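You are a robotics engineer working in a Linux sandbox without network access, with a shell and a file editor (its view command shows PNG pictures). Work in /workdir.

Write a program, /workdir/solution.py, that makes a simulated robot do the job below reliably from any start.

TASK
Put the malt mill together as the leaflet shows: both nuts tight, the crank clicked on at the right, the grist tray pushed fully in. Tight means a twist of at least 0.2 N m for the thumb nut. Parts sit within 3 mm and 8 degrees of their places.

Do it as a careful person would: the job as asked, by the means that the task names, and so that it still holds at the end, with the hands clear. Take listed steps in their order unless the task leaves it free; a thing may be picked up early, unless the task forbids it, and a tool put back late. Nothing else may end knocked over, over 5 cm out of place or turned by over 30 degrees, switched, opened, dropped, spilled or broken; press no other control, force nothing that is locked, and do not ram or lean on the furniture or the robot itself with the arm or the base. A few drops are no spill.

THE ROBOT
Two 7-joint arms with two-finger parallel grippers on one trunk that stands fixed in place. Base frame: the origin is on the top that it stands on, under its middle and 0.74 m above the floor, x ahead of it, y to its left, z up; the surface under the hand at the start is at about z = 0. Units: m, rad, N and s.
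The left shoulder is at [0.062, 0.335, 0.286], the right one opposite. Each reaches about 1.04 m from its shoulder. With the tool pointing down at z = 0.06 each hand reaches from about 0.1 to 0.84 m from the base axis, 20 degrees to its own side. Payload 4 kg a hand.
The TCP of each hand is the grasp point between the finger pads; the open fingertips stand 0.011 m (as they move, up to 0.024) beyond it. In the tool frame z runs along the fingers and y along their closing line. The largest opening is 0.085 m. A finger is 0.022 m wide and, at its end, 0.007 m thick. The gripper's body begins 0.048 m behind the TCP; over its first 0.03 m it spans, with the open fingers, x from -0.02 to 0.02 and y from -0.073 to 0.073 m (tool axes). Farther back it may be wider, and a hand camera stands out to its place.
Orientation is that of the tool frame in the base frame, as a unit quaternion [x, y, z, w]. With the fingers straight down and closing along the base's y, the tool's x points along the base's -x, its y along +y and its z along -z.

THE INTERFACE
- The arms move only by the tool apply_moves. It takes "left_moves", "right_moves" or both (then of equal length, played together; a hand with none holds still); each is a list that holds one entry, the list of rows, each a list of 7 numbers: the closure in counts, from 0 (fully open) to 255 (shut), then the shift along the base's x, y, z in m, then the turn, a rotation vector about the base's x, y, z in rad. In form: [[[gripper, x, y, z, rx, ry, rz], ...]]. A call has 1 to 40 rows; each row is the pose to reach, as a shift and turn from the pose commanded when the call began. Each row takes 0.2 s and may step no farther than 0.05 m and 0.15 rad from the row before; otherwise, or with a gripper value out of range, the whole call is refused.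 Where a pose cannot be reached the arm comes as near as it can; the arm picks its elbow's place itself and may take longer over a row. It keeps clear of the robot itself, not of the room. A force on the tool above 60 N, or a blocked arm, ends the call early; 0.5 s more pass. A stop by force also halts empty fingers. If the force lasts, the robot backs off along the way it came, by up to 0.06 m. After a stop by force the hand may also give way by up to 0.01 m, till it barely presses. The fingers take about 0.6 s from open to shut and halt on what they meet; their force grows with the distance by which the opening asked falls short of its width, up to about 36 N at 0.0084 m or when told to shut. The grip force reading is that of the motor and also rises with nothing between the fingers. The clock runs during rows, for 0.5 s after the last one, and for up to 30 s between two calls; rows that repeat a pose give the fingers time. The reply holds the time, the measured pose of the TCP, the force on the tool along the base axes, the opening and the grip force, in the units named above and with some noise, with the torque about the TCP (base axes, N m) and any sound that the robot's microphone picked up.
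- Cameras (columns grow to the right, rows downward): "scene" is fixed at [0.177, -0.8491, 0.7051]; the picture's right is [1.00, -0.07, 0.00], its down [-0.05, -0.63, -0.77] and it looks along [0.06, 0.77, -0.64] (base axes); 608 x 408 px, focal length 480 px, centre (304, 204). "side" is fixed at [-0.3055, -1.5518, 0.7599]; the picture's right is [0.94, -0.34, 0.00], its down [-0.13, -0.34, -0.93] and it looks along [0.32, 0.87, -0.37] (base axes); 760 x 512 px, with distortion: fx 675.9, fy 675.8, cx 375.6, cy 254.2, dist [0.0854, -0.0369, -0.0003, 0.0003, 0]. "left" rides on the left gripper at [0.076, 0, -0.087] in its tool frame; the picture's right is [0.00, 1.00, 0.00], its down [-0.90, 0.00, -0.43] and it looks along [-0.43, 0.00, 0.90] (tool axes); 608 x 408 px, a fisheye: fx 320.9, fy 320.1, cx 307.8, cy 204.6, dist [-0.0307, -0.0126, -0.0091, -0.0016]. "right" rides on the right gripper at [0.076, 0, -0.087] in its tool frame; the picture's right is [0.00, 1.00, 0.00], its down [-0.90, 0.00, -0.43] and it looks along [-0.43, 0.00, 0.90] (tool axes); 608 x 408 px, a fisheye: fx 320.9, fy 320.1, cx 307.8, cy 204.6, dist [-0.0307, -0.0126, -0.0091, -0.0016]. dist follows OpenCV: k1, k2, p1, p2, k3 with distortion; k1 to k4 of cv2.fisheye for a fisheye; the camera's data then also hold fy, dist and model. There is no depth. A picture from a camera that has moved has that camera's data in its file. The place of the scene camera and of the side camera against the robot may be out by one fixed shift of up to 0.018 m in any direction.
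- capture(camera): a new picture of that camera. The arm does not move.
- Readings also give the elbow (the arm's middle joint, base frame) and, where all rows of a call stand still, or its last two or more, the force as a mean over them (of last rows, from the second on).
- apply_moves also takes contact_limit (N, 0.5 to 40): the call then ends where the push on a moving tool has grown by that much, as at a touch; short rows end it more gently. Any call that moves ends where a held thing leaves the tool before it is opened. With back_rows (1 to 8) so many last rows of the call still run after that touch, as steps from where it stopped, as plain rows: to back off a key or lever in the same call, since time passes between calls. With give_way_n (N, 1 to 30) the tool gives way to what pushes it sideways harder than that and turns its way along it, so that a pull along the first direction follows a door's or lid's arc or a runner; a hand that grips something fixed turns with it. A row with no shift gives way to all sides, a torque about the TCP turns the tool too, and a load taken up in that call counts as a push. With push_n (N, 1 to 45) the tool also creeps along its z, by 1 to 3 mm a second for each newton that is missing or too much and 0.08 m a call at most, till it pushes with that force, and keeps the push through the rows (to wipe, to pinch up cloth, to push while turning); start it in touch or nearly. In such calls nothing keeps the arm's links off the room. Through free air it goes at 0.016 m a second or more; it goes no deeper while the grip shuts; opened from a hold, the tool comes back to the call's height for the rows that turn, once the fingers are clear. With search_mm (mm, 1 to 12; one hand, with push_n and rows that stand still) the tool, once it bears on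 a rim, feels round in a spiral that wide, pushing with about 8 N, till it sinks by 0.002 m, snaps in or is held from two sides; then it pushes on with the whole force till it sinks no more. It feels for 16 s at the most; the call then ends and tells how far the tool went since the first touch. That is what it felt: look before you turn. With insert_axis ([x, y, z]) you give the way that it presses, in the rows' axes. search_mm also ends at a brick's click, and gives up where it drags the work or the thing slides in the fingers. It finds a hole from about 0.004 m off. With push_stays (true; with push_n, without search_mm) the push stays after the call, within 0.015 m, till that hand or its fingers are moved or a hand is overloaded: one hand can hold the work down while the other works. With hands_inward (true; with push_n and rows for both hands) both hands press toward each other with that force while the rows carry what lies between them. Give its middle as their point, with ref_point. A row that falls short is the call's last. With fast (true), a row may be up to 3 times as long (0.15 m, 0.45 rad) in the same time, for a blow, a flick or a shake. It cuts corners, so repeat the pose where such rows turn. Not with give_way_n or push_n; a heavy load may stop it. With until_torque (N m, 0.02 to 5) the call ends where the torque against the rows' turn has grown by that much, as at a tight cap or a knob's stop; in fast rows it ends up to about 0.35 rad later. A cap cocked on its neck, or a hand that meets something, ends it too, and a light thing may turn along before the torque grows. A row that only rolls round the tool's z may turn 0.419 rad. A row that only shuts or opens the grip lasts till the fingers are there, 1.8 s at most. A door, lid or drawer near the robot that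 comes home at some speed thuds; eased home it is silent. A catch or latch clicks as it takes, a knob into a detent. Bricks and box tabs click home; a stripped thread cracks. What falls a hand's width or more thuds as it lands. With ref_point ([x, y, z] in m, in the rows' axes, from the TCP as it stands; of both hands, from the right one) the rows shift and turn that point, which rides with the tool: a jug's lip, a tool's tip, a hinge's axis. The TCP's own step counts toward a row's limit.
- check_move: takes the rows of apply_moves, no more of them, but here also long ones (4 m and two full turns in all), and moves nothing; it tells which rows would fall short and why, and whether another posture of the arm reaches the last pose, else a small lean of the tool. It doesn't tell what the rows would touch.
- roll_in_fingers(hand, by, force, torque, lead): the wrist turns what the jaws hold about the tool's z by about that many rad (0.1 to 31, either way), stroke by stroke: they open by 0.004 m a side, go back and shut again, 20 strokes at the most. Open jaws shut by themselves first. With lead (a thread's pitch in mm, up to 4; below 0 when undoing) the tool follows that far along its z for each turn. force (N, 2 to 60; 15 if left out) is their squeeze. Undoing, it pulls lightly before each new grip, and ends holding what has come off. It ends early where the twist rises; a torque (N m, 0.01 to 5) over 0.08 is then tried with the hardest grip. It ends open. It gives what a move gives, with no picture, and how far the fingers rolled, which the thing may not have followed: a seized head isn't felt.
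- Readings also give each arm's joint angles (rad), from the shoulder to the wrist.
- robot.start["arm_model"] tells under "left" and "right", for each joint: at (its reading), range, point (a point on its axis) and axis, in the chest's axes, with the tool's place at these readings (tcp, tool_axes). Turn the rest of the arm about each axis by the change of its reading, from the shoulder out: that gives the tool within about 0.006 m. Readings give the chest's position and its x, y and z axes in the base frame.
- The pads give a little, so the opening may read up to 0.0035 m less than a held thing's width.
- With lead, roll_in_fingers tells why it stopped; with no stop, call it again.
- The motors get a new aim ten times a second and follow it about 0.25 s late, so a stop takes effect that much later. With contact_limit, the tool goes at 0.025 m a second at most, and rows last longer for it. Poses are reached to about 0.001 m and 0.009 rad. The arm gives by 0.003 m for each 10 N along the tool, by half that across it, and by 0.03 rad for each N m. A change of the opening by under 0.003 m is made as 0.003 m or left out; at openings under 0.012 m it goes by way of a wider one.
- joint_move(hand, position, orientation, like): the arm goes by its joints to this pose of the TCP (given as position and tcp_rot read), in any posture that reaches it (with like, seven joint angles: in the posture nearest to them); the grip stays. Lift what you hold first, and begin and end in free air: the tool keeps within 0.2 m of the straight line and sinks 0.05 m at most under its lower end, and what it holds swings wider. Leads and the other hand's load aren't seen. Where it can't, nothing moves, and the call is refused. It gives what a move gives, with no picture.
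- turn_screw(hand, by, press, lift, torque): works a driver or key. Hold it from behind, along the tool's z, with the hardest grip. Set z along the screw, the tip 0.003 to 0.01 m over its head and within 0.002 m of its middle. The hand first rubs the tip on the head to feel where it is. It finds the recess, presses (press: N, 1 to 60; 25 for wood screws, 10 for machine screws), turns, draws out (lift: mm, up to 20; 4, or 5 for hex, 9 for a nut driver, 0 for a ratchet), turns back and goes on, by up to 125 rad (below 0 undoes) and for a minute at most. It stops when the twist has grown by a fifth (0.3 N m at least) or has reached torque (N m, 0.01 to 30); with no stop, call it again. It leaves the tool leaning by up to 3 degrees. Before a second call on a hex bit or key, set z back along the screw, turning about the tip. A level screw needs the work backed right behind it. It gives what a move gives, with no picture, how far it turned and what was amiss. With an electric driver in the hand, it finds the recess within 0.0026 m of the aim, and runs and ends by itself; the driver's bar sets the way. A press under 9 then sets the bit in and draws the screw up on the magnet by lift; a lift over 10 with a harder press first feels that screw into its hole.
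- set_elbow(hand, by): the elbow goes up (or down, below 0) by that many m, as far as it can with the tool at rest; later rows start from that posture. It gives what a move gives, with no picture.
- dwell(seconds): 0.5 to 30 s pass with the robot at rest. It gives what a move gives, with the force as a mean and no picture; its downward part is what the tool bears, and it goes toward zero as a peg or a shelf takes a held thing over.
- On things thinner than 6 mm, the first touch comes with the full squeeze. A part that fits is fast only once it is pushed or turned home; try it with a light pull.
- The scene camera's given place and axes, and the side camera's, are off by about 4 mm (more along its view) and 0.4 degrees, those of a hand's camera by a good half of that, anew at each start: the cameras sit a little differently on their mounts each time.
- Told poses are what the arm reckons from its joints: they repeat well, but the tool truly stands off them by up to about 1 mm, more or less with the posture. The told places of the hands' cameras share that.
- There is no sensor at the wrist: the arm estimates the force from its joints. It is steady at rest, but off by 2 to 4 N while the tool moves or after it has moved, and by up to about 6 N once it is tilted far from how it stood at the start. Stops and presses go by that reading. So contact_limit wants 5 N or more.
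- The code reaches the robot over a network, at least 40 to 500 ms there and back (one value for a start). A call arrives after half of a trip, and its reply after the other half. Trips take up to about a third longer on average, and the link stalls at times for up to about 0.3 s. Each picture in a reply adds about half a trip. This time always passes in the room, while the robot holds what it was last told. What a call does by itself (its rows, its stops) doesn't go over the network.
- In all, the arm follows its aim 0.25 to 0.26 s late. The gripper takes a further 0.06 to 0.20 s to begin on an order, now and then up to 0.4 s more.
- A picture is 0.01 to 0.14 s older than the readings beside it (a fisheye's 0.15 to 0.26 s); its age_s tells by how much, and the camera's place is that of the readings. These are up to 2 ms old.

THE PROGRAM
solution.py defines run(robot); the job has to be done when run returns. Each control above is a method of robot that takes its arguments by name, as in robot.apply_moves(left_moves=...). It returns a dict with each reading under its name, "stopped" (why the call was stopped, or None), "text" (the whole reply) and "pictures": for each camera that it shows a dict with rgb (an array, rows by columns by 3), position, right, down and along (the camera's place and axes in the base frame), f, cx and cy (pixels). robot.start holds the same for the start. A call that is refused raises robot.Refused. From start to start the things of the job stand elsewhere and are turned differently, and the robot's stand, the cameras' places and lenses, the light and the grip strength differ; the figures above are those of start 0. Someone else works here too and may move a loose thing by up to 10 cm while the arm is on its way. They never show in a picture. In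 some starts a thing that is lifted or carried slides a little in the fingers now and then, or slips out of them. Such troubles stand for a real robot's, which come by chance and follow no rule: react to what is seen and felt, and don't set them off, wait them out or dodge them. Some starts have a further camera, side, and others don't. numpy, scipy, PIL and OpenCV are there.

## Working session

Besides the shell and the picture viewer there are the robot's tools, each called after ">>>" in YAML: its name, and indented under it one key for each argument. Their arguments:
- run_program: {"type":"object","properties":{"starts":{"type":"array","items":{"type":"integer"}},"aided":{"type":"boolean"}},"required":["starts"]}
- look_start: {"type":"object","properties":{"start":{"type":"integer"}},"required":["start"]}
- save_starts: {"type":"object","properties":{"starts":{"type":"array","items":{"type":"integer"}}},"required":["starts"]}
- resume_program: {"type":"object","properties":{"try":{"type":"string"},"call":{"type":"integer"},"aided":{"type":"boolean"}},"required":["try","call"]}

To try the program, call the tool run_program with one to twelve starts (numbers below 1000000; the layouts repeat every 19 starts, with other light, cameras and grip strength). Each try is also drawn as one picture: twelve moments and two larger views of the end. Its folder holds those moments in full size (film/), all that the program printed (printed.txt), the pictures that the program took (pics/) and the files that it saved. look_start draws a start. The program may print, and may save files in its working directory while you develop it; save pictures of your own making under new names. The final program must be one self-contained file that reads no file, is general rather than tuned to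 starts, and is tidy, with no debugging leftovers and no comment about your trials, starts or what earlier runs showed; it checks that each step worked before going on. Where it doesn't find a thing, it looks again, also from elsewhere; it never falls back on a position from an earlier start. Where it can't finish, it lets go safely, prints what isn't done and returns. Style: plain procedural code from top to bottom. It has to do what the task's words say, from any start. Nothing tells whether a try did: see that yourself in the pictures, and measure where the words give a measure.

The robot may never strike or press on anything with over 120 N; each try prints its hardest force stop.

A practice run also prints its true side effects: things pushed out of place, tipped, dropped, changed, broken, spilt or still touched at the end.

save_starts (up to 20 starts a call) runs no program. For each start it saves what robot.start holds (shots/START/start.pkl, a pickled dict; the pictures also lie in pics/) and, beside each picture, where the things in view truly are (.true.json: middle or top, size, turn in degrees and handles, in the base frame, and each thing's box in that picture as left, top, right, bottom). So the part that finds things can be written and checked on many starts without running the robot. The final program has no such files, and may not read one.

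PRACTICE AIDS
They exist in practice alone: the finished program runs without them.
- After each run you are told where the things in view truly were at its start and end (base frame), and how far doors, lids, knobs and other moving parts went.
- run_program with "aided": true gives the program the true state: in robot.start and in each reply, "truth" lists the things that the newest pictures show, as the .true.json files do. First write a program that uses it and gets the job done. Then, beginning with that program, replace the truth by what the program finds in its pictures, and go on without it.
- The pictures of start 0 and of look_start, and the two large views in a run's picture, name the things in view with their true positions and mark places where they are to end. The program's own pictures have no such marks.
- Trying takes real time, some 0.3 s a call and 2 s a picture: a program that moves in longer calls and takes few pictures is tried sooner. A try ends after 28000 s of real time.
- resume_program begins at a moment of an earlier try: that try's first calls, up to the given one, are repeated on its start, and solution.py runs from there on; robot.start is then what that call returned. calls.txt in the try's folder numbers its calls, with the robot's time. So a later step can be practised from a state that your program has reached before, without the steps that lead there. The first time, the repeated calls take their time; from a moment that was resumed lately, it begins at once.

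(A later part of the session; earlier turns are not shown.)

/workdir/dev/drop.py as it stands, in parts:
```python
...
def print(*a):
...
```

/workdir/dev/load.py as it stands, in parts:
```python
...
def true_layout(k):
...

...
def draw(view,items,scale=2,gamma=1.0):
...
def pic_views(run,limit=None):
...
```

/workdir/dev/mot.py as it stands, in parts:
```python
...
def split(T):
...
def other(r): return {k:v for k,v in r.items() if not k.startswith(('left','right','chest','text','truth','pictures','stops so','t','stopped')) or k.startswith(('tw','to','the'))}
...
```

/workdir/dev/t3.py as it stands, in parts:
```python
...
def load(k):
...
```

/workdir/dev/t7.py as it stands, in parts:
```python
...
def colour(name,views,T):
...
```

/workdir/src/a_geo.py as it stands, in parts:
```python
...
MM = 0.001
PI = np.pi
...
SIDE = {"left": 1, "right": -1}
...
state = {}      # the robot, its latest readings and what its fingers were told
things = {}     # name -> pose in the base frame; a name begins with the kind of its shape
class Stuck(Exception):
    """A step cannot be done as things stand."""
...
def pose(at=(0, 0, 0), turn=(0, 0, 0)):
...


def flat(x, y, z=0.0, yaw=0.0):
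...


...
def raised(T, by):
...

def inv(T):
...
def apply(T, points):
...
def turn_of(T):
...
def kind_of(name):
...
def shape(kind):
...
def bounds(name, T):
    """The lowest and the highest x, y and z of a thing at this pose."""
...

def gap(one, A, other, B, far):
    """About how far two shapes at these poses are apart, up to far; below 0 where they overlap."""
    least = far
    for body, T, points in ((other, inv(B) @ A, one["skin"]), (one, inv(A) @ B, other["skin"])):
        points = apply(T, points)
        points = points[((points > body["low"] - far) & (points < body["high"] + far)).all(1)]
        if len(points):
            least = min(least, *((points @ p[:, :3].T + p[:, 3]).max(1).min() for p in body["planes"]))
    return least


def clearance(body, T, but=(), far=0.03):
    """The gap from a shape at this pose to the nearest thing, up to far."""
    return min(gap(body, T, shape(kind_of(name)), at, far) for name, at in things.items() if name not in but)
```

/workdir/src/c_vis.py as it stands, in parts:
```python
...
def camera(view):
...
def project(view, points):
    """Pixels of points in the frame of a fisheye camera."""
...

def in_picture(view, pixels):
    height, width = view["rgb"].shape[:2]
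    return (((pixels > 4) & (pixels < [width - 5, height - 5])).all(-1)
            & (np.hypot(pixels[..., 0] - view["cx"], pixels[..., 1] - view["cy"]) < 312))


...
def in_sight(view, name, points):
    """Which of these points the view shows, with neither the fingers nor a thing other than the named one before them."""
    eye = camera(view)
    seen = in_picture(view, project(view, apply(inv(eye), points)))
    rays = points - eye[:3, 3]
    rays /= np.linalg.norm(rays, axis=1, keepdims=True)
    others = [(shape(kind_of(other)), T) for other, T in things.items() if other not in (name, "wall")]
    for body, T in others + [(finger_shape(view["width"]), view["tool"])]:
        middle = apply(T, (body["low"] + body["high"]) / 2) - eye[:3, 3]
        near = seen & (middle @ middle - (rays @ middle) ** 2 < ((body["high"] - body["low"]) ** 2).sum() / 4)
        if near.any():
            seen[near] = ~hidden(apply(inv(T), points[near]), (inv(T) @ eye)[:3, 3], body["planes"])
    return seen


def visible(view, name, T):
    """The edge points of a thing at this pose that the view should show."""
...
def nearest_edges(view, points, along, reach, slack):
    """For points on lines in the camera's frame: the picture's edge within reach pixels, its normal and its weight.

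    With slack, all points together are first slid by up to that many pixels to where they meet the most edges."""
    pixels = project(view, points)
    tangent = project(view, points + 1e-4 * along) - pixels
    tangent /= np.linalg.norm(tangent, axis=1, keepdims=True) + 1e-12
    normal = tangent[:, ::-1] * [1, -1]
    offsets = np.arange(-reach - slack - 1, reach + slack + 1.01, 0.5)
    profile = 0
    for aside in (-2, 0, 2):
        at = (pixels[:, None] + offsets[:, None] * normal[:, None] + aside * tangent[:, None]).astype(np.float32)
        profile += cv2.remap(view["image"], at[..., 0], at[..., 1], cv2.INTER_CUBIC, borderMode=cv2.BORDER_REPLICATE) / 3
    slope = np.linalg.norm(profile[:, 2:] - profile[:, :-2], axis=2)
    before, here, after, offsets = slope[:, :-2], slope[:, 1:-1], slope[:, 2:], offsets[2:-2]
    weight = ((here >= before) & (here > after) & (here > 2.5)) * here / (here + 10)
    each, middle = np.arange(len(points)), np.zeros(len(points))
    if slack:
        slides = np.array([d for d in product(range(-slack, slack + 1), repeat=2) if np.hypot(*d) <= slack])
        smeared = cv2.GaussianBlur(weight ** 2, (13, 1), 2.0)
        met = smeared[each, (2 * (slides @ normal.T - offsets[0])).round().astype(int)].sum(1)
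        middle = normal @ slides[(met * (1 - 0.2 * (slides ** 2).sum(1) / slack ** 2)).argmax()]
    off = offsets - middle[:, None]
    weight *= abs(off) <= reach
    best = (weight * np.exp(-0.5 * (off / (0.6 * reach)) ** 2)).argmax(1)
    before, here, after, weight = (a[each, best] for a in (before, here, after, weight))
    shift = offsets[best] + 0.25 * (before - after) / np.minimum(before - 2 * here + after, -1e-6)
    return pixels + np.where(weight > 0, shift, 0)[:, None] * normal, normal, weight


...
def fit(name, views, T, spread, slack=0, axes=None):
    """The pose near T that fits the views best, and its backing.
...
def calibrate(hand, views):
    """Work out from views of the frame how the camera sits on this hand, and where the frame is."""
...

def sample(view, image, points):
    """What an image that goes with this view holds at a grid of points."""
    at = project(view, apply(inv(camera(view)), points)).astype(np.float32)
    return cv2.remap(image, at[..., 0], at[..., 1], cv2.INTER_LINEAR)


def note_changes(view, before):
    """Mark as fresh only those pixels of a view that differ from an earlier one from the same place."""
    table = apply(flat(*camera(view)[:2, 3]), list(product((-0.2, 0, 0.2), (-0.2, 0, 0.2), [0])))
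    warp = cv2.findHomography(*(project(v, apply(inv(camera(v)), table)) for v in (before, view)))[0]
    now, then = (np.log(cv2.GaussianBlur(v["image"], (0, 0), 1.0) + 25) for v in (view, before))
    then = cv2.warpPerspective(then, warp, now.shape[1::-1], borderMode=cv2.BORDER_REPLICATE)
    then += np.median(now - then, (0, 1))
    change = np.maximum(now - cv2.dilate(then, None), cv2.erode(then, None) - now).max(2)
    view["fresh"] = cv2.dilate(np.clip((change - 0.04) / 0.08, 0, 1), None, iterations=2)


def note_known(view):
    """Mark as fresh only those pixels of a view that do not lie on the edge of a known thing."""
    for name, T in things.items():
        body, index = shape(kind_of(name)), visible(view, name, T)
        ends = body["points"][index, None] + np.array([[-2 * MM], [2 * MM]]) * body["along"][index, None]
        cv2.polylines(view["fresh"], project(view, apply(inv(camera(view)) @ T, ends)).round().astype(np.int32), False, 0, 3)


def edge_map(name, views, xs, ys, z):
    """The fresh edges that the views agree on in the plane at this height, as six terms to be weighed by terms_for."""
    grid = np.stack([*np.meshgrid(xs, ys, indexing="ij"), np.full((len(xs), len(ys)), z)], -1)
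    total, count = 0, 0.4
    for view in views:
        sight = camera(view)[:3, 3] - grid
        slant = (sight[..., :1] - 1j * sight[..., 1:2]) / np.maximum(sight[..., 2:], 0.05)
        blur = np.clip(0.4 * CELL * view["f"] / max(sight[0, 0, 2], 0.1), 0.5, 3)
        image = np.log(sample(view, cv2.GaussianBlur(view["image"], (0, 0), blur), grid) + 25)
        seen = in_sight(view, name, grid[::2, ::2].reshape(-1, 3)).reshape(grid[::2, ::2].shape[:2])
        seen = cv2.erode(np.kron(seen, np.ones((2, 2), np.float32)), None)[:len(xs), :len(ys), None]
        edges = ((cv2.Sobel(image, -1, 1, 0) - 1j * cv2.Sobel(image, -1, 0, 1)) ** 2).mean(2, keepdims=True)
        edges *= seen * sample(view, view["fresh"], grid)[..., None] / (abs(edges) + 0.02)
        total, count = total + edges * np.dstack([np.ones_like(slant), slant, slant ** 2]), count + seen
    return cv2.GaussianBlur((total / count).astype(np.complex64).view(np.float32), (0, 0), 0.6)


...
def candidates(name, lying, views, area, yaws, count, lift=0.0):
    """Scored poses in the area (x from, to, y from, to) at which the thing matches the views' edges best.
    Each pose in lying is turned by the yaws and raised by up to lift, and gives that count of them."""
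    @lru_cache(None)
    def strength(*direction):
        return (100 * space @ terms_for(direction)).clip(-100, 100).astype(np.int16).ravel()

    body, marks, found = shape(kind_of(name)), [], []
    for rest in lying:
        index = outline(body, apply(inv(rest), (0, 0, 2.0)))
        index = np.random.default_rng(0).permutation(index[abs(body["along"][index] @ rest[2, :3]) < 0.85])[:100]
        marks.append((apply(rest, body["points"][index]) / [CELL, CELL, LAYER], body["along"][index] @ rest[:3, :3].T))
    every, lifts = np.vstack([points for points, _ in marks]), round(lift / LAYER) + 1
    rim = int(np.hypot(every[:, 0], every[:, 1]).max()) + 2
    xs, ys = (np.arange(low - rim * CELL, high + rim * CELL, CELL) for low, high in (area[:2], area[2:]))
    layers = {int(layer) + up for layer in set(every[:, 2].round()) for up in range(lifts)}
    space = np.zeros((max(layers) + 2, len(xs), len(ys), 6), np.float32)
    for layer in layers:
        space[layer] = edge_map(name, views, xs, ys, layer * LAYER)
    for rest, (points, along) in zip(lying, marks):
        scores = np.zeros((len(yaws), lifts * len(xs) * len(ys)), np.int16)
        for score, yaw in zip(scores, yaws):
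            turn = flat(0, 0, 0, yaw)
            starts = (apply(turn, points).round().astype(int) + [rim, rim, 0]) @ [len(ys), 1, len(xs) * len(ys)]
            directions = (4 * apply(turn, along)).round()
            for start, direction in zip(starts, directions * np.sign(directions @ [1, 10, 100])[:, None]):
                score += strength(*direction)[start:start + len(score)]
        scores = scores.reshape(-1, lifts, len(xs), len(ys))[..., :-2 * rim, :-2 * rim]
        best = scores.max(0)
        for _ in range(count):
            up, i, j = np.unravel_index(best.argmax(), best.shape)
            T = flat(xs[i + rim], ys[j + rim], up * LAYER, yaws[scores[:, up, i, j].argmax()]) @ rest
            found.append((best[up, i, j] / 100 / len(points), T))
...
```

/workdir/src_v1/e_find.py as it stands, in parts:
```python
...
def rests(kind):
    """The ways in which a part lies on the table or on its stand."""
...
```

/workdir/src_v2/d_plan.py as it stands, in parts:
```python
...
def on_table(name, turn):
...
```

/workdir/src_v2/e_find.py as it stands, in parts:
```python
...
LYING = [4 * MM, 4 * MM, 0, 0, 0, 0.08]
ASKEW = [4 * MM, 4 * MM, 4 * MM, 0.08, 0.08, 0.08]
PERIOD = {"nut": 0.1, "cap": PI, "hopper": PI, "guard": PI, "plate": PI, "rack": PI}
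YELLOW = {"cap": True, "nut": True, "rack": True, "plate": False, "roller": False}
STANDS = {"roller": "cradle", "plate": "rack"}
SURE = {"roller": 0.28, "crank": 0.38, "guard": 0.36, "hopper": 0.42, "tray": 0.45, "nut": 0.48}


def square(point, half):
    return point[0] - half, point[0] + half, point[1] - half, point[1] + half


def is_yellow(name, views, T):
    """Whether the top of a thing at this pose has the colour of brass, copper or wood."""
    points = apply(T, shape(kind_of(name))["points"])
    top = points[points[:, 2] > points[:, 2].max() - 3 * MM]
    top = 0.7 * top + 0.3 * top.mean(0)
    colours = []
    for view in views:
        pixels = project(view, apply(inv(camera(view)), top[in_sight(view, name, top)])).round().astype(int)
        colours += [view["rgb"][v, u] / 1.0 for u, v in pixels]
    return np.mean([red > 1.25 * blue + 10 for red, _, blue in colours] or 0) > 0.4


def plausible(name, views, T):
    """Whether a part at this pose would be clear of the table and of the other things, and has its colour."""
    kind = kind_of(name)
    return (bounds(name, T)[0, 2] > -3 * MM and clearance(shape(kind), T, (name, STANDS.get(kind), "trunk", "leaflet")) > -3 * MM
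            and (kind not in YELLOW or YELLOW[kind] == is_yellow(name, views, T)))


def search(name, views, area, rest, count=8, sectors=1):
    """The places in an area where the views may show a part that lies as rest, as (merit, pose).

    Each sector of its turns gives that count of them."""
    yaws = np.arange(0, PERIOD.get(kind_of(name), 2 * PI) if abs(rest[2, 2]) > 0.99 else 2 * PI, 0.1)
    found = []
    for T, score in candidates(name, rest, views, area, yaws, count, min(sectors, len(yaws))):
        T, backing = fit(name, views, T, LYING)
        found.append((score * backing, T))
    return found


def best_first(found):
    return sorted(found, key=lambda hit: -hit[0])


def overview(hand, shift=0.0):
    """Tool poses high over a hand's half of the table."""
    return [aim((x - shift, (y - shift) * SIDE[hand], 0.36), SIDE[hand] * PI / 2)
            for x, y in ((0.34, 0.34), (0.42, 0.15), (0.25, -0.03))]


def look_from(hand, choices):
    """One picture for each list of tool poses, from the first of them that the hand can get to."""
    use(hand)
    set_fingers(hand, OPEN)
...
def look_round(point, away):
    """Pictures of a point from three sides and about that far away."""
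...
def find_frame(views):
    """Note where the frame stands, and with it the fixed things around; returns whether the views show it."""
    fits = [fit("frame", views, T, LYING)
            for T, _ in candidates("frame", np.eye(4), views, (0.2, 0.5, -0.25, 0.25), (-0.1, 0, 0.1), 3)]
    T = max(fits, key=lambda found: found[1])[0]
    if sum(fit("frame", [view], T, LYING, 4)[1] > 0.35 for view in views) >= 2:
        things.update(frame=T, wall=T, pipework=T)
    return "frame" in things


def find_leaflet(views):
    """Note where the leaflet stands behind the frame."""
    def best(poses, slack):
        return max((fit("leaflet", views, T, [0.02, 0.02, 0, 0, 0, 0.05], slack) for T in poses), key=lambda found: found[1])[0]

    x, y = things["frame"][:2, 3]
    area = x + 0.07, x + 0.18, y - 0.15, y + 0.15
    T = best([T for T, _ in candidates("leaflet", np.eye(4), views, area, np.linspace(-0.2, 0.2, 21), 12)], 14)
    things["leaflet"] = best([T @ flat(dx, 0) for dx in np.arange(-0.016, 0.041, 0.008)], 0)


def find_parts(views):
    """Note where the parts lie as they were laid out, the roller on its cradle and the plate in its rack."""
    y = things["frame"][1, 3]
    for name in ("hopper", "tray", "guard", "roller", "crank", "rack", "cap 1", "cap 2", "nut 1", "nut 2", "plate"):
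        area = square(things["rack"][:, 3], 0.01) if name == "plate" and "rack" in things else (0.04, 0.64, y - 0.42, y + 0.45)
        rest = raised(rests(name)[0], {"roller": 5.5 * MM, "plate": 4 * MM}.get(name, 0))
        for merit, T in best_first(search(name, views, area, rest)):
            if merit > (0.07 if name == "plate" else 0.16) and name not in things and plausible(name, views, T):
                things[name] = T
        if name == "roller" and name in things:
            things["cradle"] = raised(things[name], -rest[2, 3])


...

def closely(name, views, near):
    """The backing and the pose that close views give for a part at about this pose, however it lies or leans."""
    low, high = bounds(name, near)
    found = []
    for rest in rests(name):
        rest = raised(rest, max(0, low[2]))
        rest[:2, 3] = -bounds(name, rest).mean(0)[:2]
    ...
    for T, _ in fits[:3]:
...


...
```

```bash
cd /workdir; python - <<'E'
p='src/c_vis.py'; s=open(p).read()
s=s.replace("(4 * apply(turn, along)).round()","(3 * apply(turn, along)).round()")
s=s.replace("""    weight = ((here >= before) & (here > after) & (here > 2.5)) * here / (here + 10)
""","""    weight = ((here >= before) & (here > after) & (here > 2.5)) * here / (here + 10)
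    weight *= sample(view["fresh"], pixels[:, None] + offsets[:, None] * normal[:, None])
""")
s=s.replace('''def sample(view, image, points):
    """What an image that goes with this view holds at a grid of points."""
    at = project(view, apply(inv(camera(view)), points)).astype(np.float32)
    return cv2.remap(image, at[..., 0], at[..., 1], cv2.INTER_LINEAR)


''','')
s=s.replace('''def in_picture(view, pixels):''','''def pixels_of(view, points):
    return project(view, apply(inv(camera(view)), points))


def sample(image, pixels, how=cv2.INTER_LINEAR):
    return cv2.remap(image, pixels.astype(np.float32), None, how, borderMode=cv2.BORDER_REPLICATE)


def in_picture(view, pixels):''')
s=s.replace('''    profile = 0
    for aside in (-2, 0, 2):
        at = (pixels[:, None] + offsets[:, None] * normal[:, None] + aside * tangent[:, None]).astype(np.float32)
        profile += cv2.remap(view["image"], at[..., 0], at[..., 1], cv2.INTER_CUBIC, borderMode=cv2.BORDER_REPLICATE) / 3
''','''    across = pixels[:, None] + offsets[:, None] * normal[:, None]
    profile = sum(sample(view["image"], across + aside * tangent[:, None], cv2.INTER_CUBIC) for aside in (-2, 0, 2)) / 3
''')
s=s.replace('''    weight = ((here >= before) & (here > after) & (here > 2.5)) * here / (here + 10)
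    weight *= sample(view["fresh"], pixels[:, None] + offsets[:, None] * normal[:, None])
''','''    weight = ((here >= before) & (here > after) & (here > 2.5)) * here / (here + 10) * sample(view["fresh"], across[:, 2:-2])
''')
s=s.replace("seen = in_picture(view, project(view, apply(inv(eye), points)))","seen = in_picture(view, pixels_of(view, points))")
s=s.replace("warp = cv2.findHomography(*(project(v, apply(inv(camera(v)), table)) for v in (before, view)))[0]","warp = cv2.findHomography(pixels_of(before, table), pixels_of(view, table))[0]")
s=s.replace("project(view, apply(inv(camera(view)) @ T, ends)).round()","pixels_of(view, apply(T, ends)).round()")
s=s.replace("        sight = camera(view)[:3, 3] - grid\n","        sight, pixels = camera(view)[:3, 3] - grid, pixels_of(view, grid)\n")
s=s.replace("sample(view, cv2.GaussianBlur(view[\"image\"], (0, 0), blur), grid)","sample(cv2.GaussianBlur(view[\"image\"], (0, 0), blur), pixels)")
s=s.replace("sample(view, view[\"fresh\"], grid)","sample(view[\"fresh\"], pixels)")
open(p,'w').write(s)

p='src/e_find.py'; s=open(p).read()
s=s.replace('''PERIOD = {"nut": 0.1, "cap": PI, "hopper": PI, "guard": PI, "plate": PI, "rack": PI}\n''','')
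s=s.replace('''STANDS = {"roller": "cradle", "plate": "rack"}\n''','')
s=s.replace("pixels = project(view, apply(inv(camera(view)), top[in_sight(view, name, top)])).round().astype(int)","pixels = pixels_of(view, top[in_sight(view, name, top)]).round().astype(int)")
i=s.index('def plausible('); j=s.index('def overview(')
s=s[:i]+'''def plausible(name, views, T):
    """Whether a part at this pose would keep out of the table and of the other things, and has its colour."""
    kind, points = kind_of(name), apply(T, shape(kind_of(name))["points"])
    sunk = min(reach_into(shape(kind_of(other)), apply(inv(at), points), 0) for other, at in things.items()
               if other not in (name, "trunk", "rack", "cradle"))
    return min(sunk, points[:, 2].min()) > -3.5 * MM and (kind not in YELLOW or YELLOW[kind] == is_yellow(name, views, T))


def best_first(found):
    return sorted(found, key=lambda hit: -hit[0])


def distinct(name, found, apart):
    """Of scored poses, the best first, those that differ from every better one by at least that much."""
    kept = []
    for score, T in best_first(found):
        marks = np.vstack([bounds(name, T), apply(T, shape(kind_of(name))["points"].mean(0))])
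        if all(np.abs(marks - other).max() > apart for other in kept):
            kept.append(marks)
            yield score, T


def search(name, views, area, lying, count=8):
    """The places in an area where the views may show a part that lies in one of these ways, as (merit, pose)."""
    found = []
    for score, T in candidates(name, lying, views, area, np.arange(0, 2 * PI, 0.1), count):
        T, backing = fit(name, views, T, LYING)
        found.append((score * backing, T))
    return best_first(found)


'''+s[j:]
s=s.replace('''for T, _ in candidates("frame", np.eye(4), views,''','''for _, T in candidates("frame", [np.eye(4)], views,''')
s=s.replace('''[T for T, _ in candidates("leaflet", np.eye(4), views,''','''[T for _, T in candidates("leaflet", [np.eye(4)], views,''')
s=s.replace('''    """Note where the parts lie as they were laid out, the roller on its cradle and the plate in its rack."""''','''    """Note where the parts lie as they were laid out, the roller on its cradle and the plate in its rack."""''')
s=s.replace("best_first(search(name, views, area, rest))","search(name, views, area, [rest])")
s=s.replace('''    find_parts(views)
''','''    find_parts(views)
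    state["overview"] = views
''')
i=s.index('def closely(')
s=s[:i]+'''def freshness(name, views, T):
    """The share of the edges of a thing at this pose that fall on fresh pixels."""
    points = shape(kind_of(name))["points"]
    pixels = [pixels_of(view, apply(T, points[visible(view, name, T)])).round().astype(int) for view in views]
    return np.mean([view["fresh"][v, u] for view, those in zip(views, pixels) for u, v in those] or 0)


def look_again():
    """The first overview taken anew, with what has changed marked; parts that were knocked about are noted anew."""
    views = []
    for before in sorted(state["overview"], key=lambda view: view["hand"] != state["busy"]):
        for view in look_from(before["hand"], [[before["tool"]]]):
            note_changes(view, before)
            views.append(view)
    moved = [name for name, T in things.items() if kind_of(name) in PINCHES and T[2, 3] < 0.06
             and freshness(name, views, T) > 0.4]
    for name, was in [(name, things.pop(name)) for name in moved]:
        for merit, T in search(name, views, square(was[:, 3], 0.2), [was @ inv(was) @ raised(pose(turn=turn_of(was)), was[2, 3])], 3):
            if merit > 0.12 and name not in things and plausible(name, views, T):
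                things[name] = T
    return views


def closely(name, far, middle, half, lift):
    """The merit and the pose of a part within half of this place and up to lift above the table, however it leans.

    Close views show its edges; the far ones bear out that nothing lay there at first."""
    def centred(rest):
        return flat(*-bounds(name, rest).mean(0)[:2]) @ rest

    views, area = look_round(middle, 0.13), square(middle, half)
    for view in views:
        note_known(view)
    leaning = [centred(on_table(name, turn)) for turn in TILTS]
    fits = [(1.0, *fit(name, views, T, LYING)) for _, T in search(name, views, area, [centred(rest) for rest in rests(name)], 2)]
    for _, T in islice(distinct(name, candidates(name, leaning, views, area, np.arange(0, 2 * PI, 0.14), 1, lift), 4 * MM), 24):
        fits.append((0.9, *fit(name, views, fit(name, views, T, ASKEW, 4)[0], ASKEW)))
    return best_first([(liking * backing * freshness(name, far, T), T) for liking, T, backing in fits
                       if plausible(name, views, T)] + [(0, None)])[0]


def find_again(name):
    """Look over the table for a part that is not where it was, and make sure of it from close by."""
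    things.pop(name, None)
    views, sure, best = look_again(), SURE.get(kind_of(name), 0.55), (0, None)
    found = distinct(name, search(name, views, (0.0, 0.7, -0.6, 0.6), rests(name), 4), 0.04)
    places = [(merit, bounds(name, T).mean(0), 0.03, 0.025) for merit, T in islice(found, 3)]
    for _, *place in best_first(places + [(0.06, apply(things["frame"], (0, 0, 0.09)), 0.07, 0.2)]):
        best = best_first([best, closely(name, views, *place)])[0]
        if best[0] > 0.8 * sure:
            break
    if best[0] < 0.5 * sure:
        raise Stuck("it was not found")
    things[name] = best[1]
'''
s=s.replace("[was @ inv(was) @ raised(pose(turn=turn_of(was)), was[2, 3])]","[flat(*-was[:2, 3]) @ was]")
s=s.replace('''

def square(''','''TILTS = [tilt * np.array([np.cos(a), np.sin(a), 0]) for tilt in np.linspace(0, PI, 13)
         for a in np.linspace(0, 2 * PI, max(1, 4 * round(5 * np.sin(tilt))), endpoint=False)]


def square(''',1)
open(p,'w').write(s)

p='src/a_geo.py'; s=open(p).read()
i=s.index('def gap('); j=s.index('def clearance(')
s=s[:i]+'''def reach_into(body, points, far):
    """About how near points in a shape's frame come to it, up to far; below 0 where they lie in it."""
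    points = points[((points > body["low"] - far) & (points < body["high"] + far)).all(1)]
    return min(far, *((points @ p[:, :3].T + p[:, 3]).max(1).min() for p in body["planes"])) if len(points) else far


def gap(one, A, other, B, far):
    """About how far two shapes at these poses are apart, up to far; below 0 where they overlap."""
    return min(reach_into(other, apply(inv(B) @ A, one["skin"]), far), reach_into(one, apply(inv(A) @ B, other["skin"]), far))


'''+s[j:]
open(p,'w').write(s)
E
cat > dev/s1.py <<'E'
# survey regression on saved pictures
exec(open('/workdir/dev/load.py').read())
import sys
_search=search
for run in sys.argv[1:]:
    k=int(run.split('start')[1]); V=pic_views(run,60)
    things.clear(); things['trunk']=np.eye(4); state['mount']={h:np.eye(4) for h in SIDE}; t0=time.time()
    hi=V[:6]
    if not find_frame(hi): print(run,'NO FRAME'); continue
    find_leaflet(hi)
    if len(V)>=12 and V[6]['hand']=='right' and V[9]['hand']=='left' and V[6]['tool'][2,3]<0.25:
        calibrate('right',hi[4:]+V[6:9]); calibrate('left',hi[1:3]+V[9:12])
    find_leaflet(hi); M={}
    def search(name,*a):
        r=_search(name,*a); M[name]=r; return r
    find_parts(hi); L=true_layout(k); out=[]
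    for n in ("hopper","tray","guard","roller","crank","rack","cap 1","cap 2","nut 1","nut 2","plate","leaflet","frame"):
        if n not in things: out.append(f'{n}:MISSING({M[n][0][0]:.2f})'); continue
        e=min(np.abs(bounds(n,things[n])-bounds(n,T)).max() for m,T in L.items() if kind_of(m)==kind_of(n))/MM
        m=next((m for m,T in M.get(n,[]) if T is things[n]),0)
        out.append(f"{n[:2]}{m:.2f}"+(f'!ERR{e:.0f}' if e>5 else ''))
    print(run,f'{time.time()-t0:.0f}s',' '.join(out),flush=True)
E
export OMP_NUM_THREADS=1 OPENBLAS_NUM_THREADS=1; python dev/s1.py 023_start10{0,1,4,5,6,7} > /tmp/a.txt 2>&1 & python dev/s1.py 023_start10{8,9} 023_start11{0,1} 025_start10{2,3} > /tmp/b.txt 2>&1; wait; cat /tmp/a.txt /tmp/b.txt
```

```text
023_start100 31s ho0.28 tr0.27 gu0.35 ro0.17 cr0.19 ra0.42 ca0.41 ca0.40 nu0.48 nu0.38 pl0.16 le0.00 fr0.00
023_start101 29s ho0.35 tr0.27 gu0.33 roller:MISSING(0.14) cr0.25 ra0.46 ca0.44 ca0.38 nu0.51 nu0.48 pl0.15 le0.00 fr0.00
023_start104 30s ho0.30 tr0.24 gu0.32 ro0.17 cr0.24 ra0.45 ca0.43 ca0.39 nu0.46 nu0.44 pl0.18 le0.00 fr0.00
023_start105 29s ho0.27 tr0.26 gu0.22 roller:MISSING(0.16) cr0.23 ra0.24 ca0.38 cap 2:MISSING(0.14) nu0.29 nu0.27 pl0.12 le0.00!ERR6 fr0.00
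023_start106 30s ho0.31 tr0.30 gu0.31 roller:MISSING(0.14) cr0.21 ra0.41 ca0.39 ca0.37 nu0.43 nu0.42 pl0.16 le0.00 fr0.00
023_start107 30s ho0.33 tr0.29 gu0.33 ro0.18 cr0.24 ra0.42 ca0.37 ca0.36 nu0.50 nu0.46 pl0.15 le0.00 fr0.00
023_start108 30s ho0.30 tr0.31 gu0.42 roller:MISSING(0.15) cr0.22 ra0.41 ca0.40 ca0.40 nu0.46 nu0.44 pl0.16 le0.00 fr0.00
023_start109 30s ho0.22 tr0.32 gu0.36 roller:MISSING(0.14) cr0.24 ra0.48 ca0.46 ca0.37 nu0.47 nu0.46 pl0.17 le0.00 fr0.00
023_start110 29s ho0.31 tr0.26 gu0.45 roller:MISSING(0.15) cr0.20 ra0.35 ca0.43 ca0.40 nu0.45 nu0.41 pl0.17 le0.00 fr0.00
023_start111 29s ho0.35 tr0.25 gu0.29 ro0.18 cr0.25 ra0.46 ca0.44 ca0.42 nu0.53 nu0.49 pl0.17 le0.00 fr0.00
025_start102 30s ho0.22 tr0.28 gu0.37 ro0.16 cr0.20 ra0.44 ca0.37 ca0.37 nu0.45 nu0.44 pl0.16 le0.00 fr0.00
025_start103 30s ho0.30 tr0.28 gu0.27 ro0.18 cr0.24 ra0.38 ca0.43 ca0.42 nu0.45 nu0.43 pl0.16 le0.00 fr0.00
```

```bash
cd /workdir; python - <<'E'
p='src/c_vis.py'; s=open(p).read()
s=s.replace("< 0.85])[:100]","< 0.5])[:100]")
open(p,'w').write(s)
p='dev/s1.py'; s=open(p).read()
s=s.replace("""        out.append(f"{n[:2]}{m:.2f}"+""","""        f=max([m for m,T in M.get(n,[]) if all(np.abs(bounds(n,T).mean(0)-bounds(n,U).mean(0)).max()>0.03 for o,U in L.items() if kind_of(o)==kind_of(n))and plausible(n,hi,T)]+[0])
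        out.append(f"{n[:2]}{100*m:.0f}/{100*f:.0f}"+""")
s=s.replace("def search(name,*a):\n        r=_search(name,*a); M[name]=r; return r","def search(name,*a):\n        r=_search(name,*a); M[name]=r; return r")
open(p,'w').write(s)
E
sed -i 's/merit > (0.07 if name == "plate" else 0.16)/merit > (0.07 if name == "plate" else 0.1)/' src/e_find.py
export OMP_NUM_THREADS=1 OPENBLAS_NUM_THREADS=1; python dev/s1.py 023_start10{0,1,4,5,6,7} > /tmp/a.txt 2>&1 & python dev/s1.py 023_start10{8,9} 023_start11{0,1} 025_start10{2,3} > /tmp/b.txt 2>&1; wait; cat /tmp/a.txt /tmp/b.txt
```

```text
023_start100 19s ho28/0 tr27/3 gu35/0 ro20/0 cr21/11 ra42/8 ca41/9 ca40/9 nu48/0 nu38/0 pl16/0 le0/0 fr0/0
023_start101 18s ho35/0 tr27/11 gu33/9 ro16/6 cr29/12 ra46/11 ca44/0 ca38/0 nu51/0 nu48/0 pl15/0 le0/0 fr0/0
023_start104 20s ho30/6 tr24/6 gu32/5 ro19/0 cr29/9 ra45/9 ca43/0 ca39/0 nu46/0 nu44/0 pl18/0 le0/0 fr0/0
023_start105 19s ho27/0 tr26/3 gu22/7 ro16/0 cr26/9 ra24/13 ca38/0 ca14/0 nu29/0 nu27/0 pl12/0 le0/0!ERR6 fr0/0
023_start106 19s ho31/4 tr30/6 gu31/9 ro16/0 cr26/11 ra41/14 ca39/0 ca37/0 nu43/0 nu42/0 pl16/0 le0/0 fr0/0
023_start107 19s ho33/7 tr29/7 gu33/10 ro19/0 cr28/11 ra42/14 ca37/0 ca36/0 nu50/0 nu46/0 pl15/0 le0/0 fr0/0
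023_start108 18s ho30/0 tr31/7 gu42/7 ro16/0 cr25/10 ra41/12 ca40/12 ca40/12 nu46/0 nu44/0 pl16/0 le0/0 fr0/0
023_start109 19s ho22/0 tr32/6 gu36/5 ro17/0 cr28/11 ra48/13 ca46/8 ca37/8 nu47/0 nu46/0 pl17/0 le0/0 fr0/0
023_start110 19s ho31/0 tr26/4 gu45/10 ro19/0 cr23/12 ra35/13 ca43/0 ca40/10 nu45/0 nu41/0 pl17/0 le0/0 fr0/0
023_start111 19s ho35/8 tr25/7 gu29/9 ro20/5 cr30/10 ra46/13 ca44/10 ca42/0 nu53/0 nu49/0 pl17/0 le0/0 fr0/0
025_start102 19s ho22/5 tr28/5 gu37/7 ro19/8 cr23/12 ra44/11 ca37/11 ca37/11 nu45/0 nu44/0 pl16/0 le0/0 fr0/0
025_start103 19s ho30/7 tr28/4 gu27/7 ro20/6 cr29/9 ra38/13 ca43/0 ca42/0 nu45/15 nu43/15 pl16/0 le0/0!ERR111 fr0/0
```

```bash
cd /workdir; sed -i 's/merit > (0.07 if name == "plate" else 0.1)/merit > (0.07 if name == "plate" else 0.12)/' src/e_find.py; cat > dev/s2.py <<'E'
exec(open('/workdir/dev/load.py').read())
import sys
for run in sys.argv[1:]:
    k=int(run.split('start')[1]); V=pic_views(run,60)
    things.clear(); things['trunk']=np.eye(4); state['mount']={h:np.eye(4) for h in SIDE}; t0=time.time()
    hi=V[:6]; L=true_layout(k)
    if not find_frame(hi): print(run,'NO FRAME'); continue
    find_leaflet(hi); e0=(things['leaflet']-L['leaflet'])[:2,3]/MM
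    if len(V)>=12 and V[6]['hand']=='right' and V[9]['hand']=='left' and V[6]['tool'][2,3]<0.25:
        calibrate('right',hi[4:]+V[6:9]); calibrate('left',hi[1:3]+V[9:12])
    find_leaflet(hi); e1=(things['leaflet']-L['leaflet'])[:2,3]/MM
    print(run,e0.round(),e1.round(),round(fit('leaflet',hi,things['leaflet'],LYING)[1],2),round(fit('leaflet',hi,L['leaflet'],LYING,3)[1],2),((L['leaflet']-L['frame'])[:2,3]/MM).round(),flush=True)
E
export OMP_NUM_THREADS=1 OPENBLAS_NUM_THREADS=1; python dev/s2.py 023_start10{0,1,4,5,6,7,8,9} 023_start11{0,1} > /tmp/a.txt 2>&1 & python dev/s2.py  025_start10{2,3} 025_start11{2,3,4,5,6,7,8,9} > /tmp/b.txt 2>&1; wait; cat /tmp/a.txt /tmp/b.txt
```

```text
023_start100 [5. 7.] [ 3. -0.] 0.46 0.46 [120.  58.]
023_start101 [1. 0.] [2. 0.] 0.46 0.46 [133. -44.]
023_start104 [-9.  1.] [2. 1.] 0.47 0.47 [115. -65.]
023_start105 [1. 6.] [1. 6.] 0.36 0.35 [120.  44.]
023_start106 [9. 0.] [2. 1.] 0.46 0.46 [120. -23.]
023_start107 [4. 0.] [1. 1.] 0.43 0.43 [114. -66.]
023_start108 [2. 2.] [2. 1.] 0.43 0.43 [129.  63.]
023_start109 [ 1. -3.] [ 2. -2.] 0.48 0.48 [133. -14.]
023_start110 [ 7. -2.] [ 2. -0.] 0.43 0.42 [94. 42.]
023_start111 [1. 1.] [ 1. -0.] 0.49 0.49 [ 98. -93.]
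025_start102 [-2. -1.] [ 1. -0.] 0.42 0.42 [135.  -5.]
025_start103 [3. 5.] [  -1. -111.] 0.33 0.32 [121. -17.]
025_start112 [4. 1.] [2. 0.] 0.4 0.39 [118. -13.]
025_start113 [2. 3.] [2. 2.] 0.38 0.38 [128. -21.]
025_start114 [-3.  3.] [-7.  0.] 0.37 0.39 [100.  37.]
025_start115 [-1. -3.] [ 1. -4.] 0.41 0.41 [109.  58.]
025_start116 [ 1. -1.] [ 3. -0.] 0.49 0.49 [133. -63.]
025_start117 [2. 0.] [ 2. -1.] 0.42 0.42 [108. -53.]
025_start118 [7. 2.] [ 3. -0.] 0.49 0.49 [135. -82.]
025_start119 [2. 5.] [ 2. -1.] 0.51 0.51 [120.  58.]
```

```bash
cd /workdir; cat > dev/s3.py <<'E'
exec(open('/workdir/dev/load.py').read())
import sys
for run in sys.argv[1:]:
    k=int(run.split('start')[1]); V=pic_views(run,60)
    things.clear(); things['trunk']=np.eye(4); state['mount']={h:np.eye(4) for h in SIDE}; t0=time.time()
    hi=V[:6]; L=true_layout(k); find_frame(hi)
    calibrate('right',hi[4:]+V[6:9]); calibrate('left',hi[1:3]+V[9:12])
    x, y = things["frame"][:2, 3]
    area = x + 0.07, x + 0.18, y - 0.15, y + 0.15
    o=[]
    for s,T in candidates("leaflet", [np.eye(4)], hi, area, np.linspace(-0.2, 0.2, 21), 12):
        U,b=fit("leaflet", hi, T, [0.02, 0.02, 0, 0, 0, 0.05], 14); V2,b2=fit("leaflet", hi, T, [0.02, 0.02, 0, 0, 0, 0.05], 0)
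        o.append(f"{s:.2f}:{b:.2f}{((U-L['leaflet'])[:2,3]/MM).round()}{b2:.2f}{((V2-L['leaflet'])[:2,3]/MM).round()}")
    print(run,' '.join(o[:8]))
cv2.imwrite('pics/v.png',np.vstack([np.hstack([draw(v,[('leaflet',L['leaflet'])],1) for v in hi[i:i+3]]) for i in (0,3)]))
E
python dev/s3.py 025_start114 023_start105 025_start103
```

```text
025_start114 0.46:0.39[2. 1.]0.32[2. 5.] 0.45:0.32[ 2. -8.]0.26[  2. -32.] 0.44:0.39[2. 0.]0.39[2. 0.] 0.43:0.27[ 1. 36.]0.27[ 1. 36.] 0.42:0.26[  2. -49.]0.26[  2. -42.] 0.41:0.27[  2. -62.]0.25[  2. -62.] 0.40:0.28[ 1. 48.]0.29[ 1. 49.] 0.39:0.26[  3. -86.]0.25[  2. -81.]
023_start105 0.45:0.38[-1.  2.]0.38[-1.  2.] 0.42:0.38[-1.  2.]0.30[2. 9.] 0.41:0.37[-0.  2.]0.34[ 1. -4.] 0.40:0.28[ -3. -36.]0.29[ -3. -35.] 0.40:0.22[ 6. 57.]0.21[ 5. 52.] 0.39:0.28[ -4. -55.]0.29[ -3. -49.] 0.39:0.27[ 2. 13.]0.23[ 3. 27.] 0.37:0.26[ -7. -79.]0.26[ -7. -79.]
025_start103 0.49:0.33[0. 2.]0.33[0. 3.] 0.49:0.32[-0. -2.]0.32[ 0. -3.] 0.48:0.26[ -0. -34.]0.25[ -0. -34.] 0.46:0.26[ -0. -56.]0.25[ -0. -56.] 0.46:0.28[0. 8.]0.23[ 0. 23.] 0.45:0.26[ -0. -80.]0.27[ -0. -80.] 0.45:0.26[ 0. 33.]0.24[ 0. 37.] 0.43:0.31[  -1. -107.]0.23[ -0. -98.]
```

View /workdir/pics/v.png

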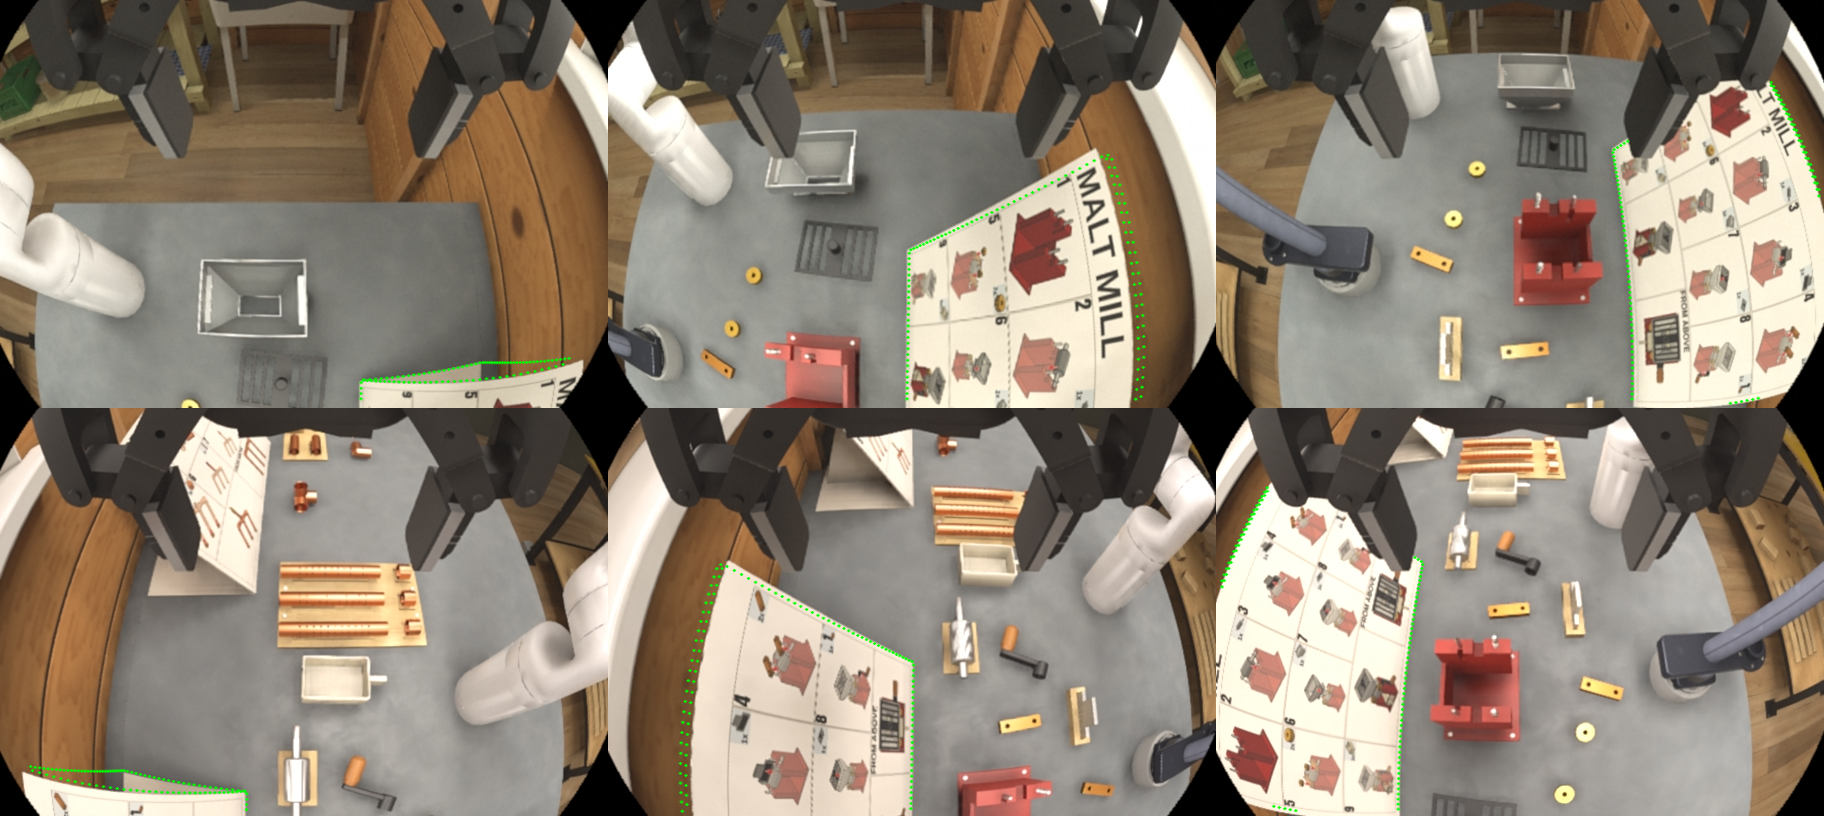

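```bash
cd /workdir; python - <<'E'
p='src/e_find.py'; s=open(p).read()
i=s.index('    def best(poses, slack):'); j=s.index('def find_parts(')
s=s[:i]+'''    def best(found, slack):
        fits = [(score, *fit("leaflet", views, T, [0.02, 0.02, 0, 0, 0, 0.05], slack)) for score, T in found]
        return best_first([(score * backing, T) for score, T, backing in fits])[0][1]

    x, y = things["frame"][:2, 3]
    area = x + 0.07, x + 0.18, y - 0.15, y + 0.15
    T = best(candidates("leaflet", [np.eye(4)], views, area, np.linspace(-0.2, 0.2, 21), 12), 14)
    things["leaflet"] = best([(1, T @ flat(dx, 0)) for dx in np.arange(-0.016, 0.041, 0.008)], 0)


'''+s[j:]
open(p,'w').write(s)
E
cat > dev/r1.py <<'E'
# offline: suspects from a repeated overview of a run's pictures.  usage: run name index-of-first-repeat
exec(open('/workdir/dev/load.py').read())
import sys
run,name,k=sys.argv[1],sys.argv[2],int(sys.argv[3]); V=pic_views(run,2*k+40)
def mm(v): return '('+','.join(f'{x/MM:.0f}' for x in v)+')'
def tilt(T): return round(np.degrees(np.arccos(np.clip(T[2,2],-1,1))))
things.clear(); things['trunk']=np.eye(4); state['mount']={h:np.eye(4) for h in SIDE}
hi=V[:6]; find_frame(hi); calibrate('right',hi[4:]+V[6:9]); calibrate('left',hi[1:3]+V[9:12]); find_leaflet(hi); find_parts(hi)
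state.update(overview=hi,busy='left')
def look_from(hand,ch): return [min(V[k:k+6],key=lambda v:np.abs(v['tool']-ch[0][0]).sum())]
things.pop(name); old=dict(things); t0=time.time()
views=look_again(); print('moved',[(n,mm(old[n][:3,3]),n in things and mm(things[n][:3,3])) for n in old if things.get(n) is not old[n]],time.time()-t0)
print([(round(m,2),mm(bounds(name,T).mean(0)),tilt(T)) for m,T in distinct(name, search(name, views, (0.0, 0.7, -0.6, 0.6), rests(name), 4), 0.04)],time.time()-t0)
cv2.imwrite('pics/v.png',np.vstack([np.hstack([(v['rgb'][:,:,::-1]*(0.3+0.7*v['fresh'][...,None])).astype(np.uint8) for v in views[i:i+3]]) for i in (0,3)]))
E
python dev/r1.py 025_start113 roller 25; python dev/r1.py 025_start110 roller 22
```

```text
moved [] 0.23957300186157227
[(np.float64(0.05), '(372,-70,17)', 0)] 3.1226484775543213
moved [('tray', '(274,-232,0)', '(252,-254,0)'), ('crank', '(327,-83,11)', False)] 1.7496821880340576
[(np.float64(0.17), '(372,-62,17)', 0), (np.float64(0.04), '(370,-217,17)', 0)] 4.574321269989014
```

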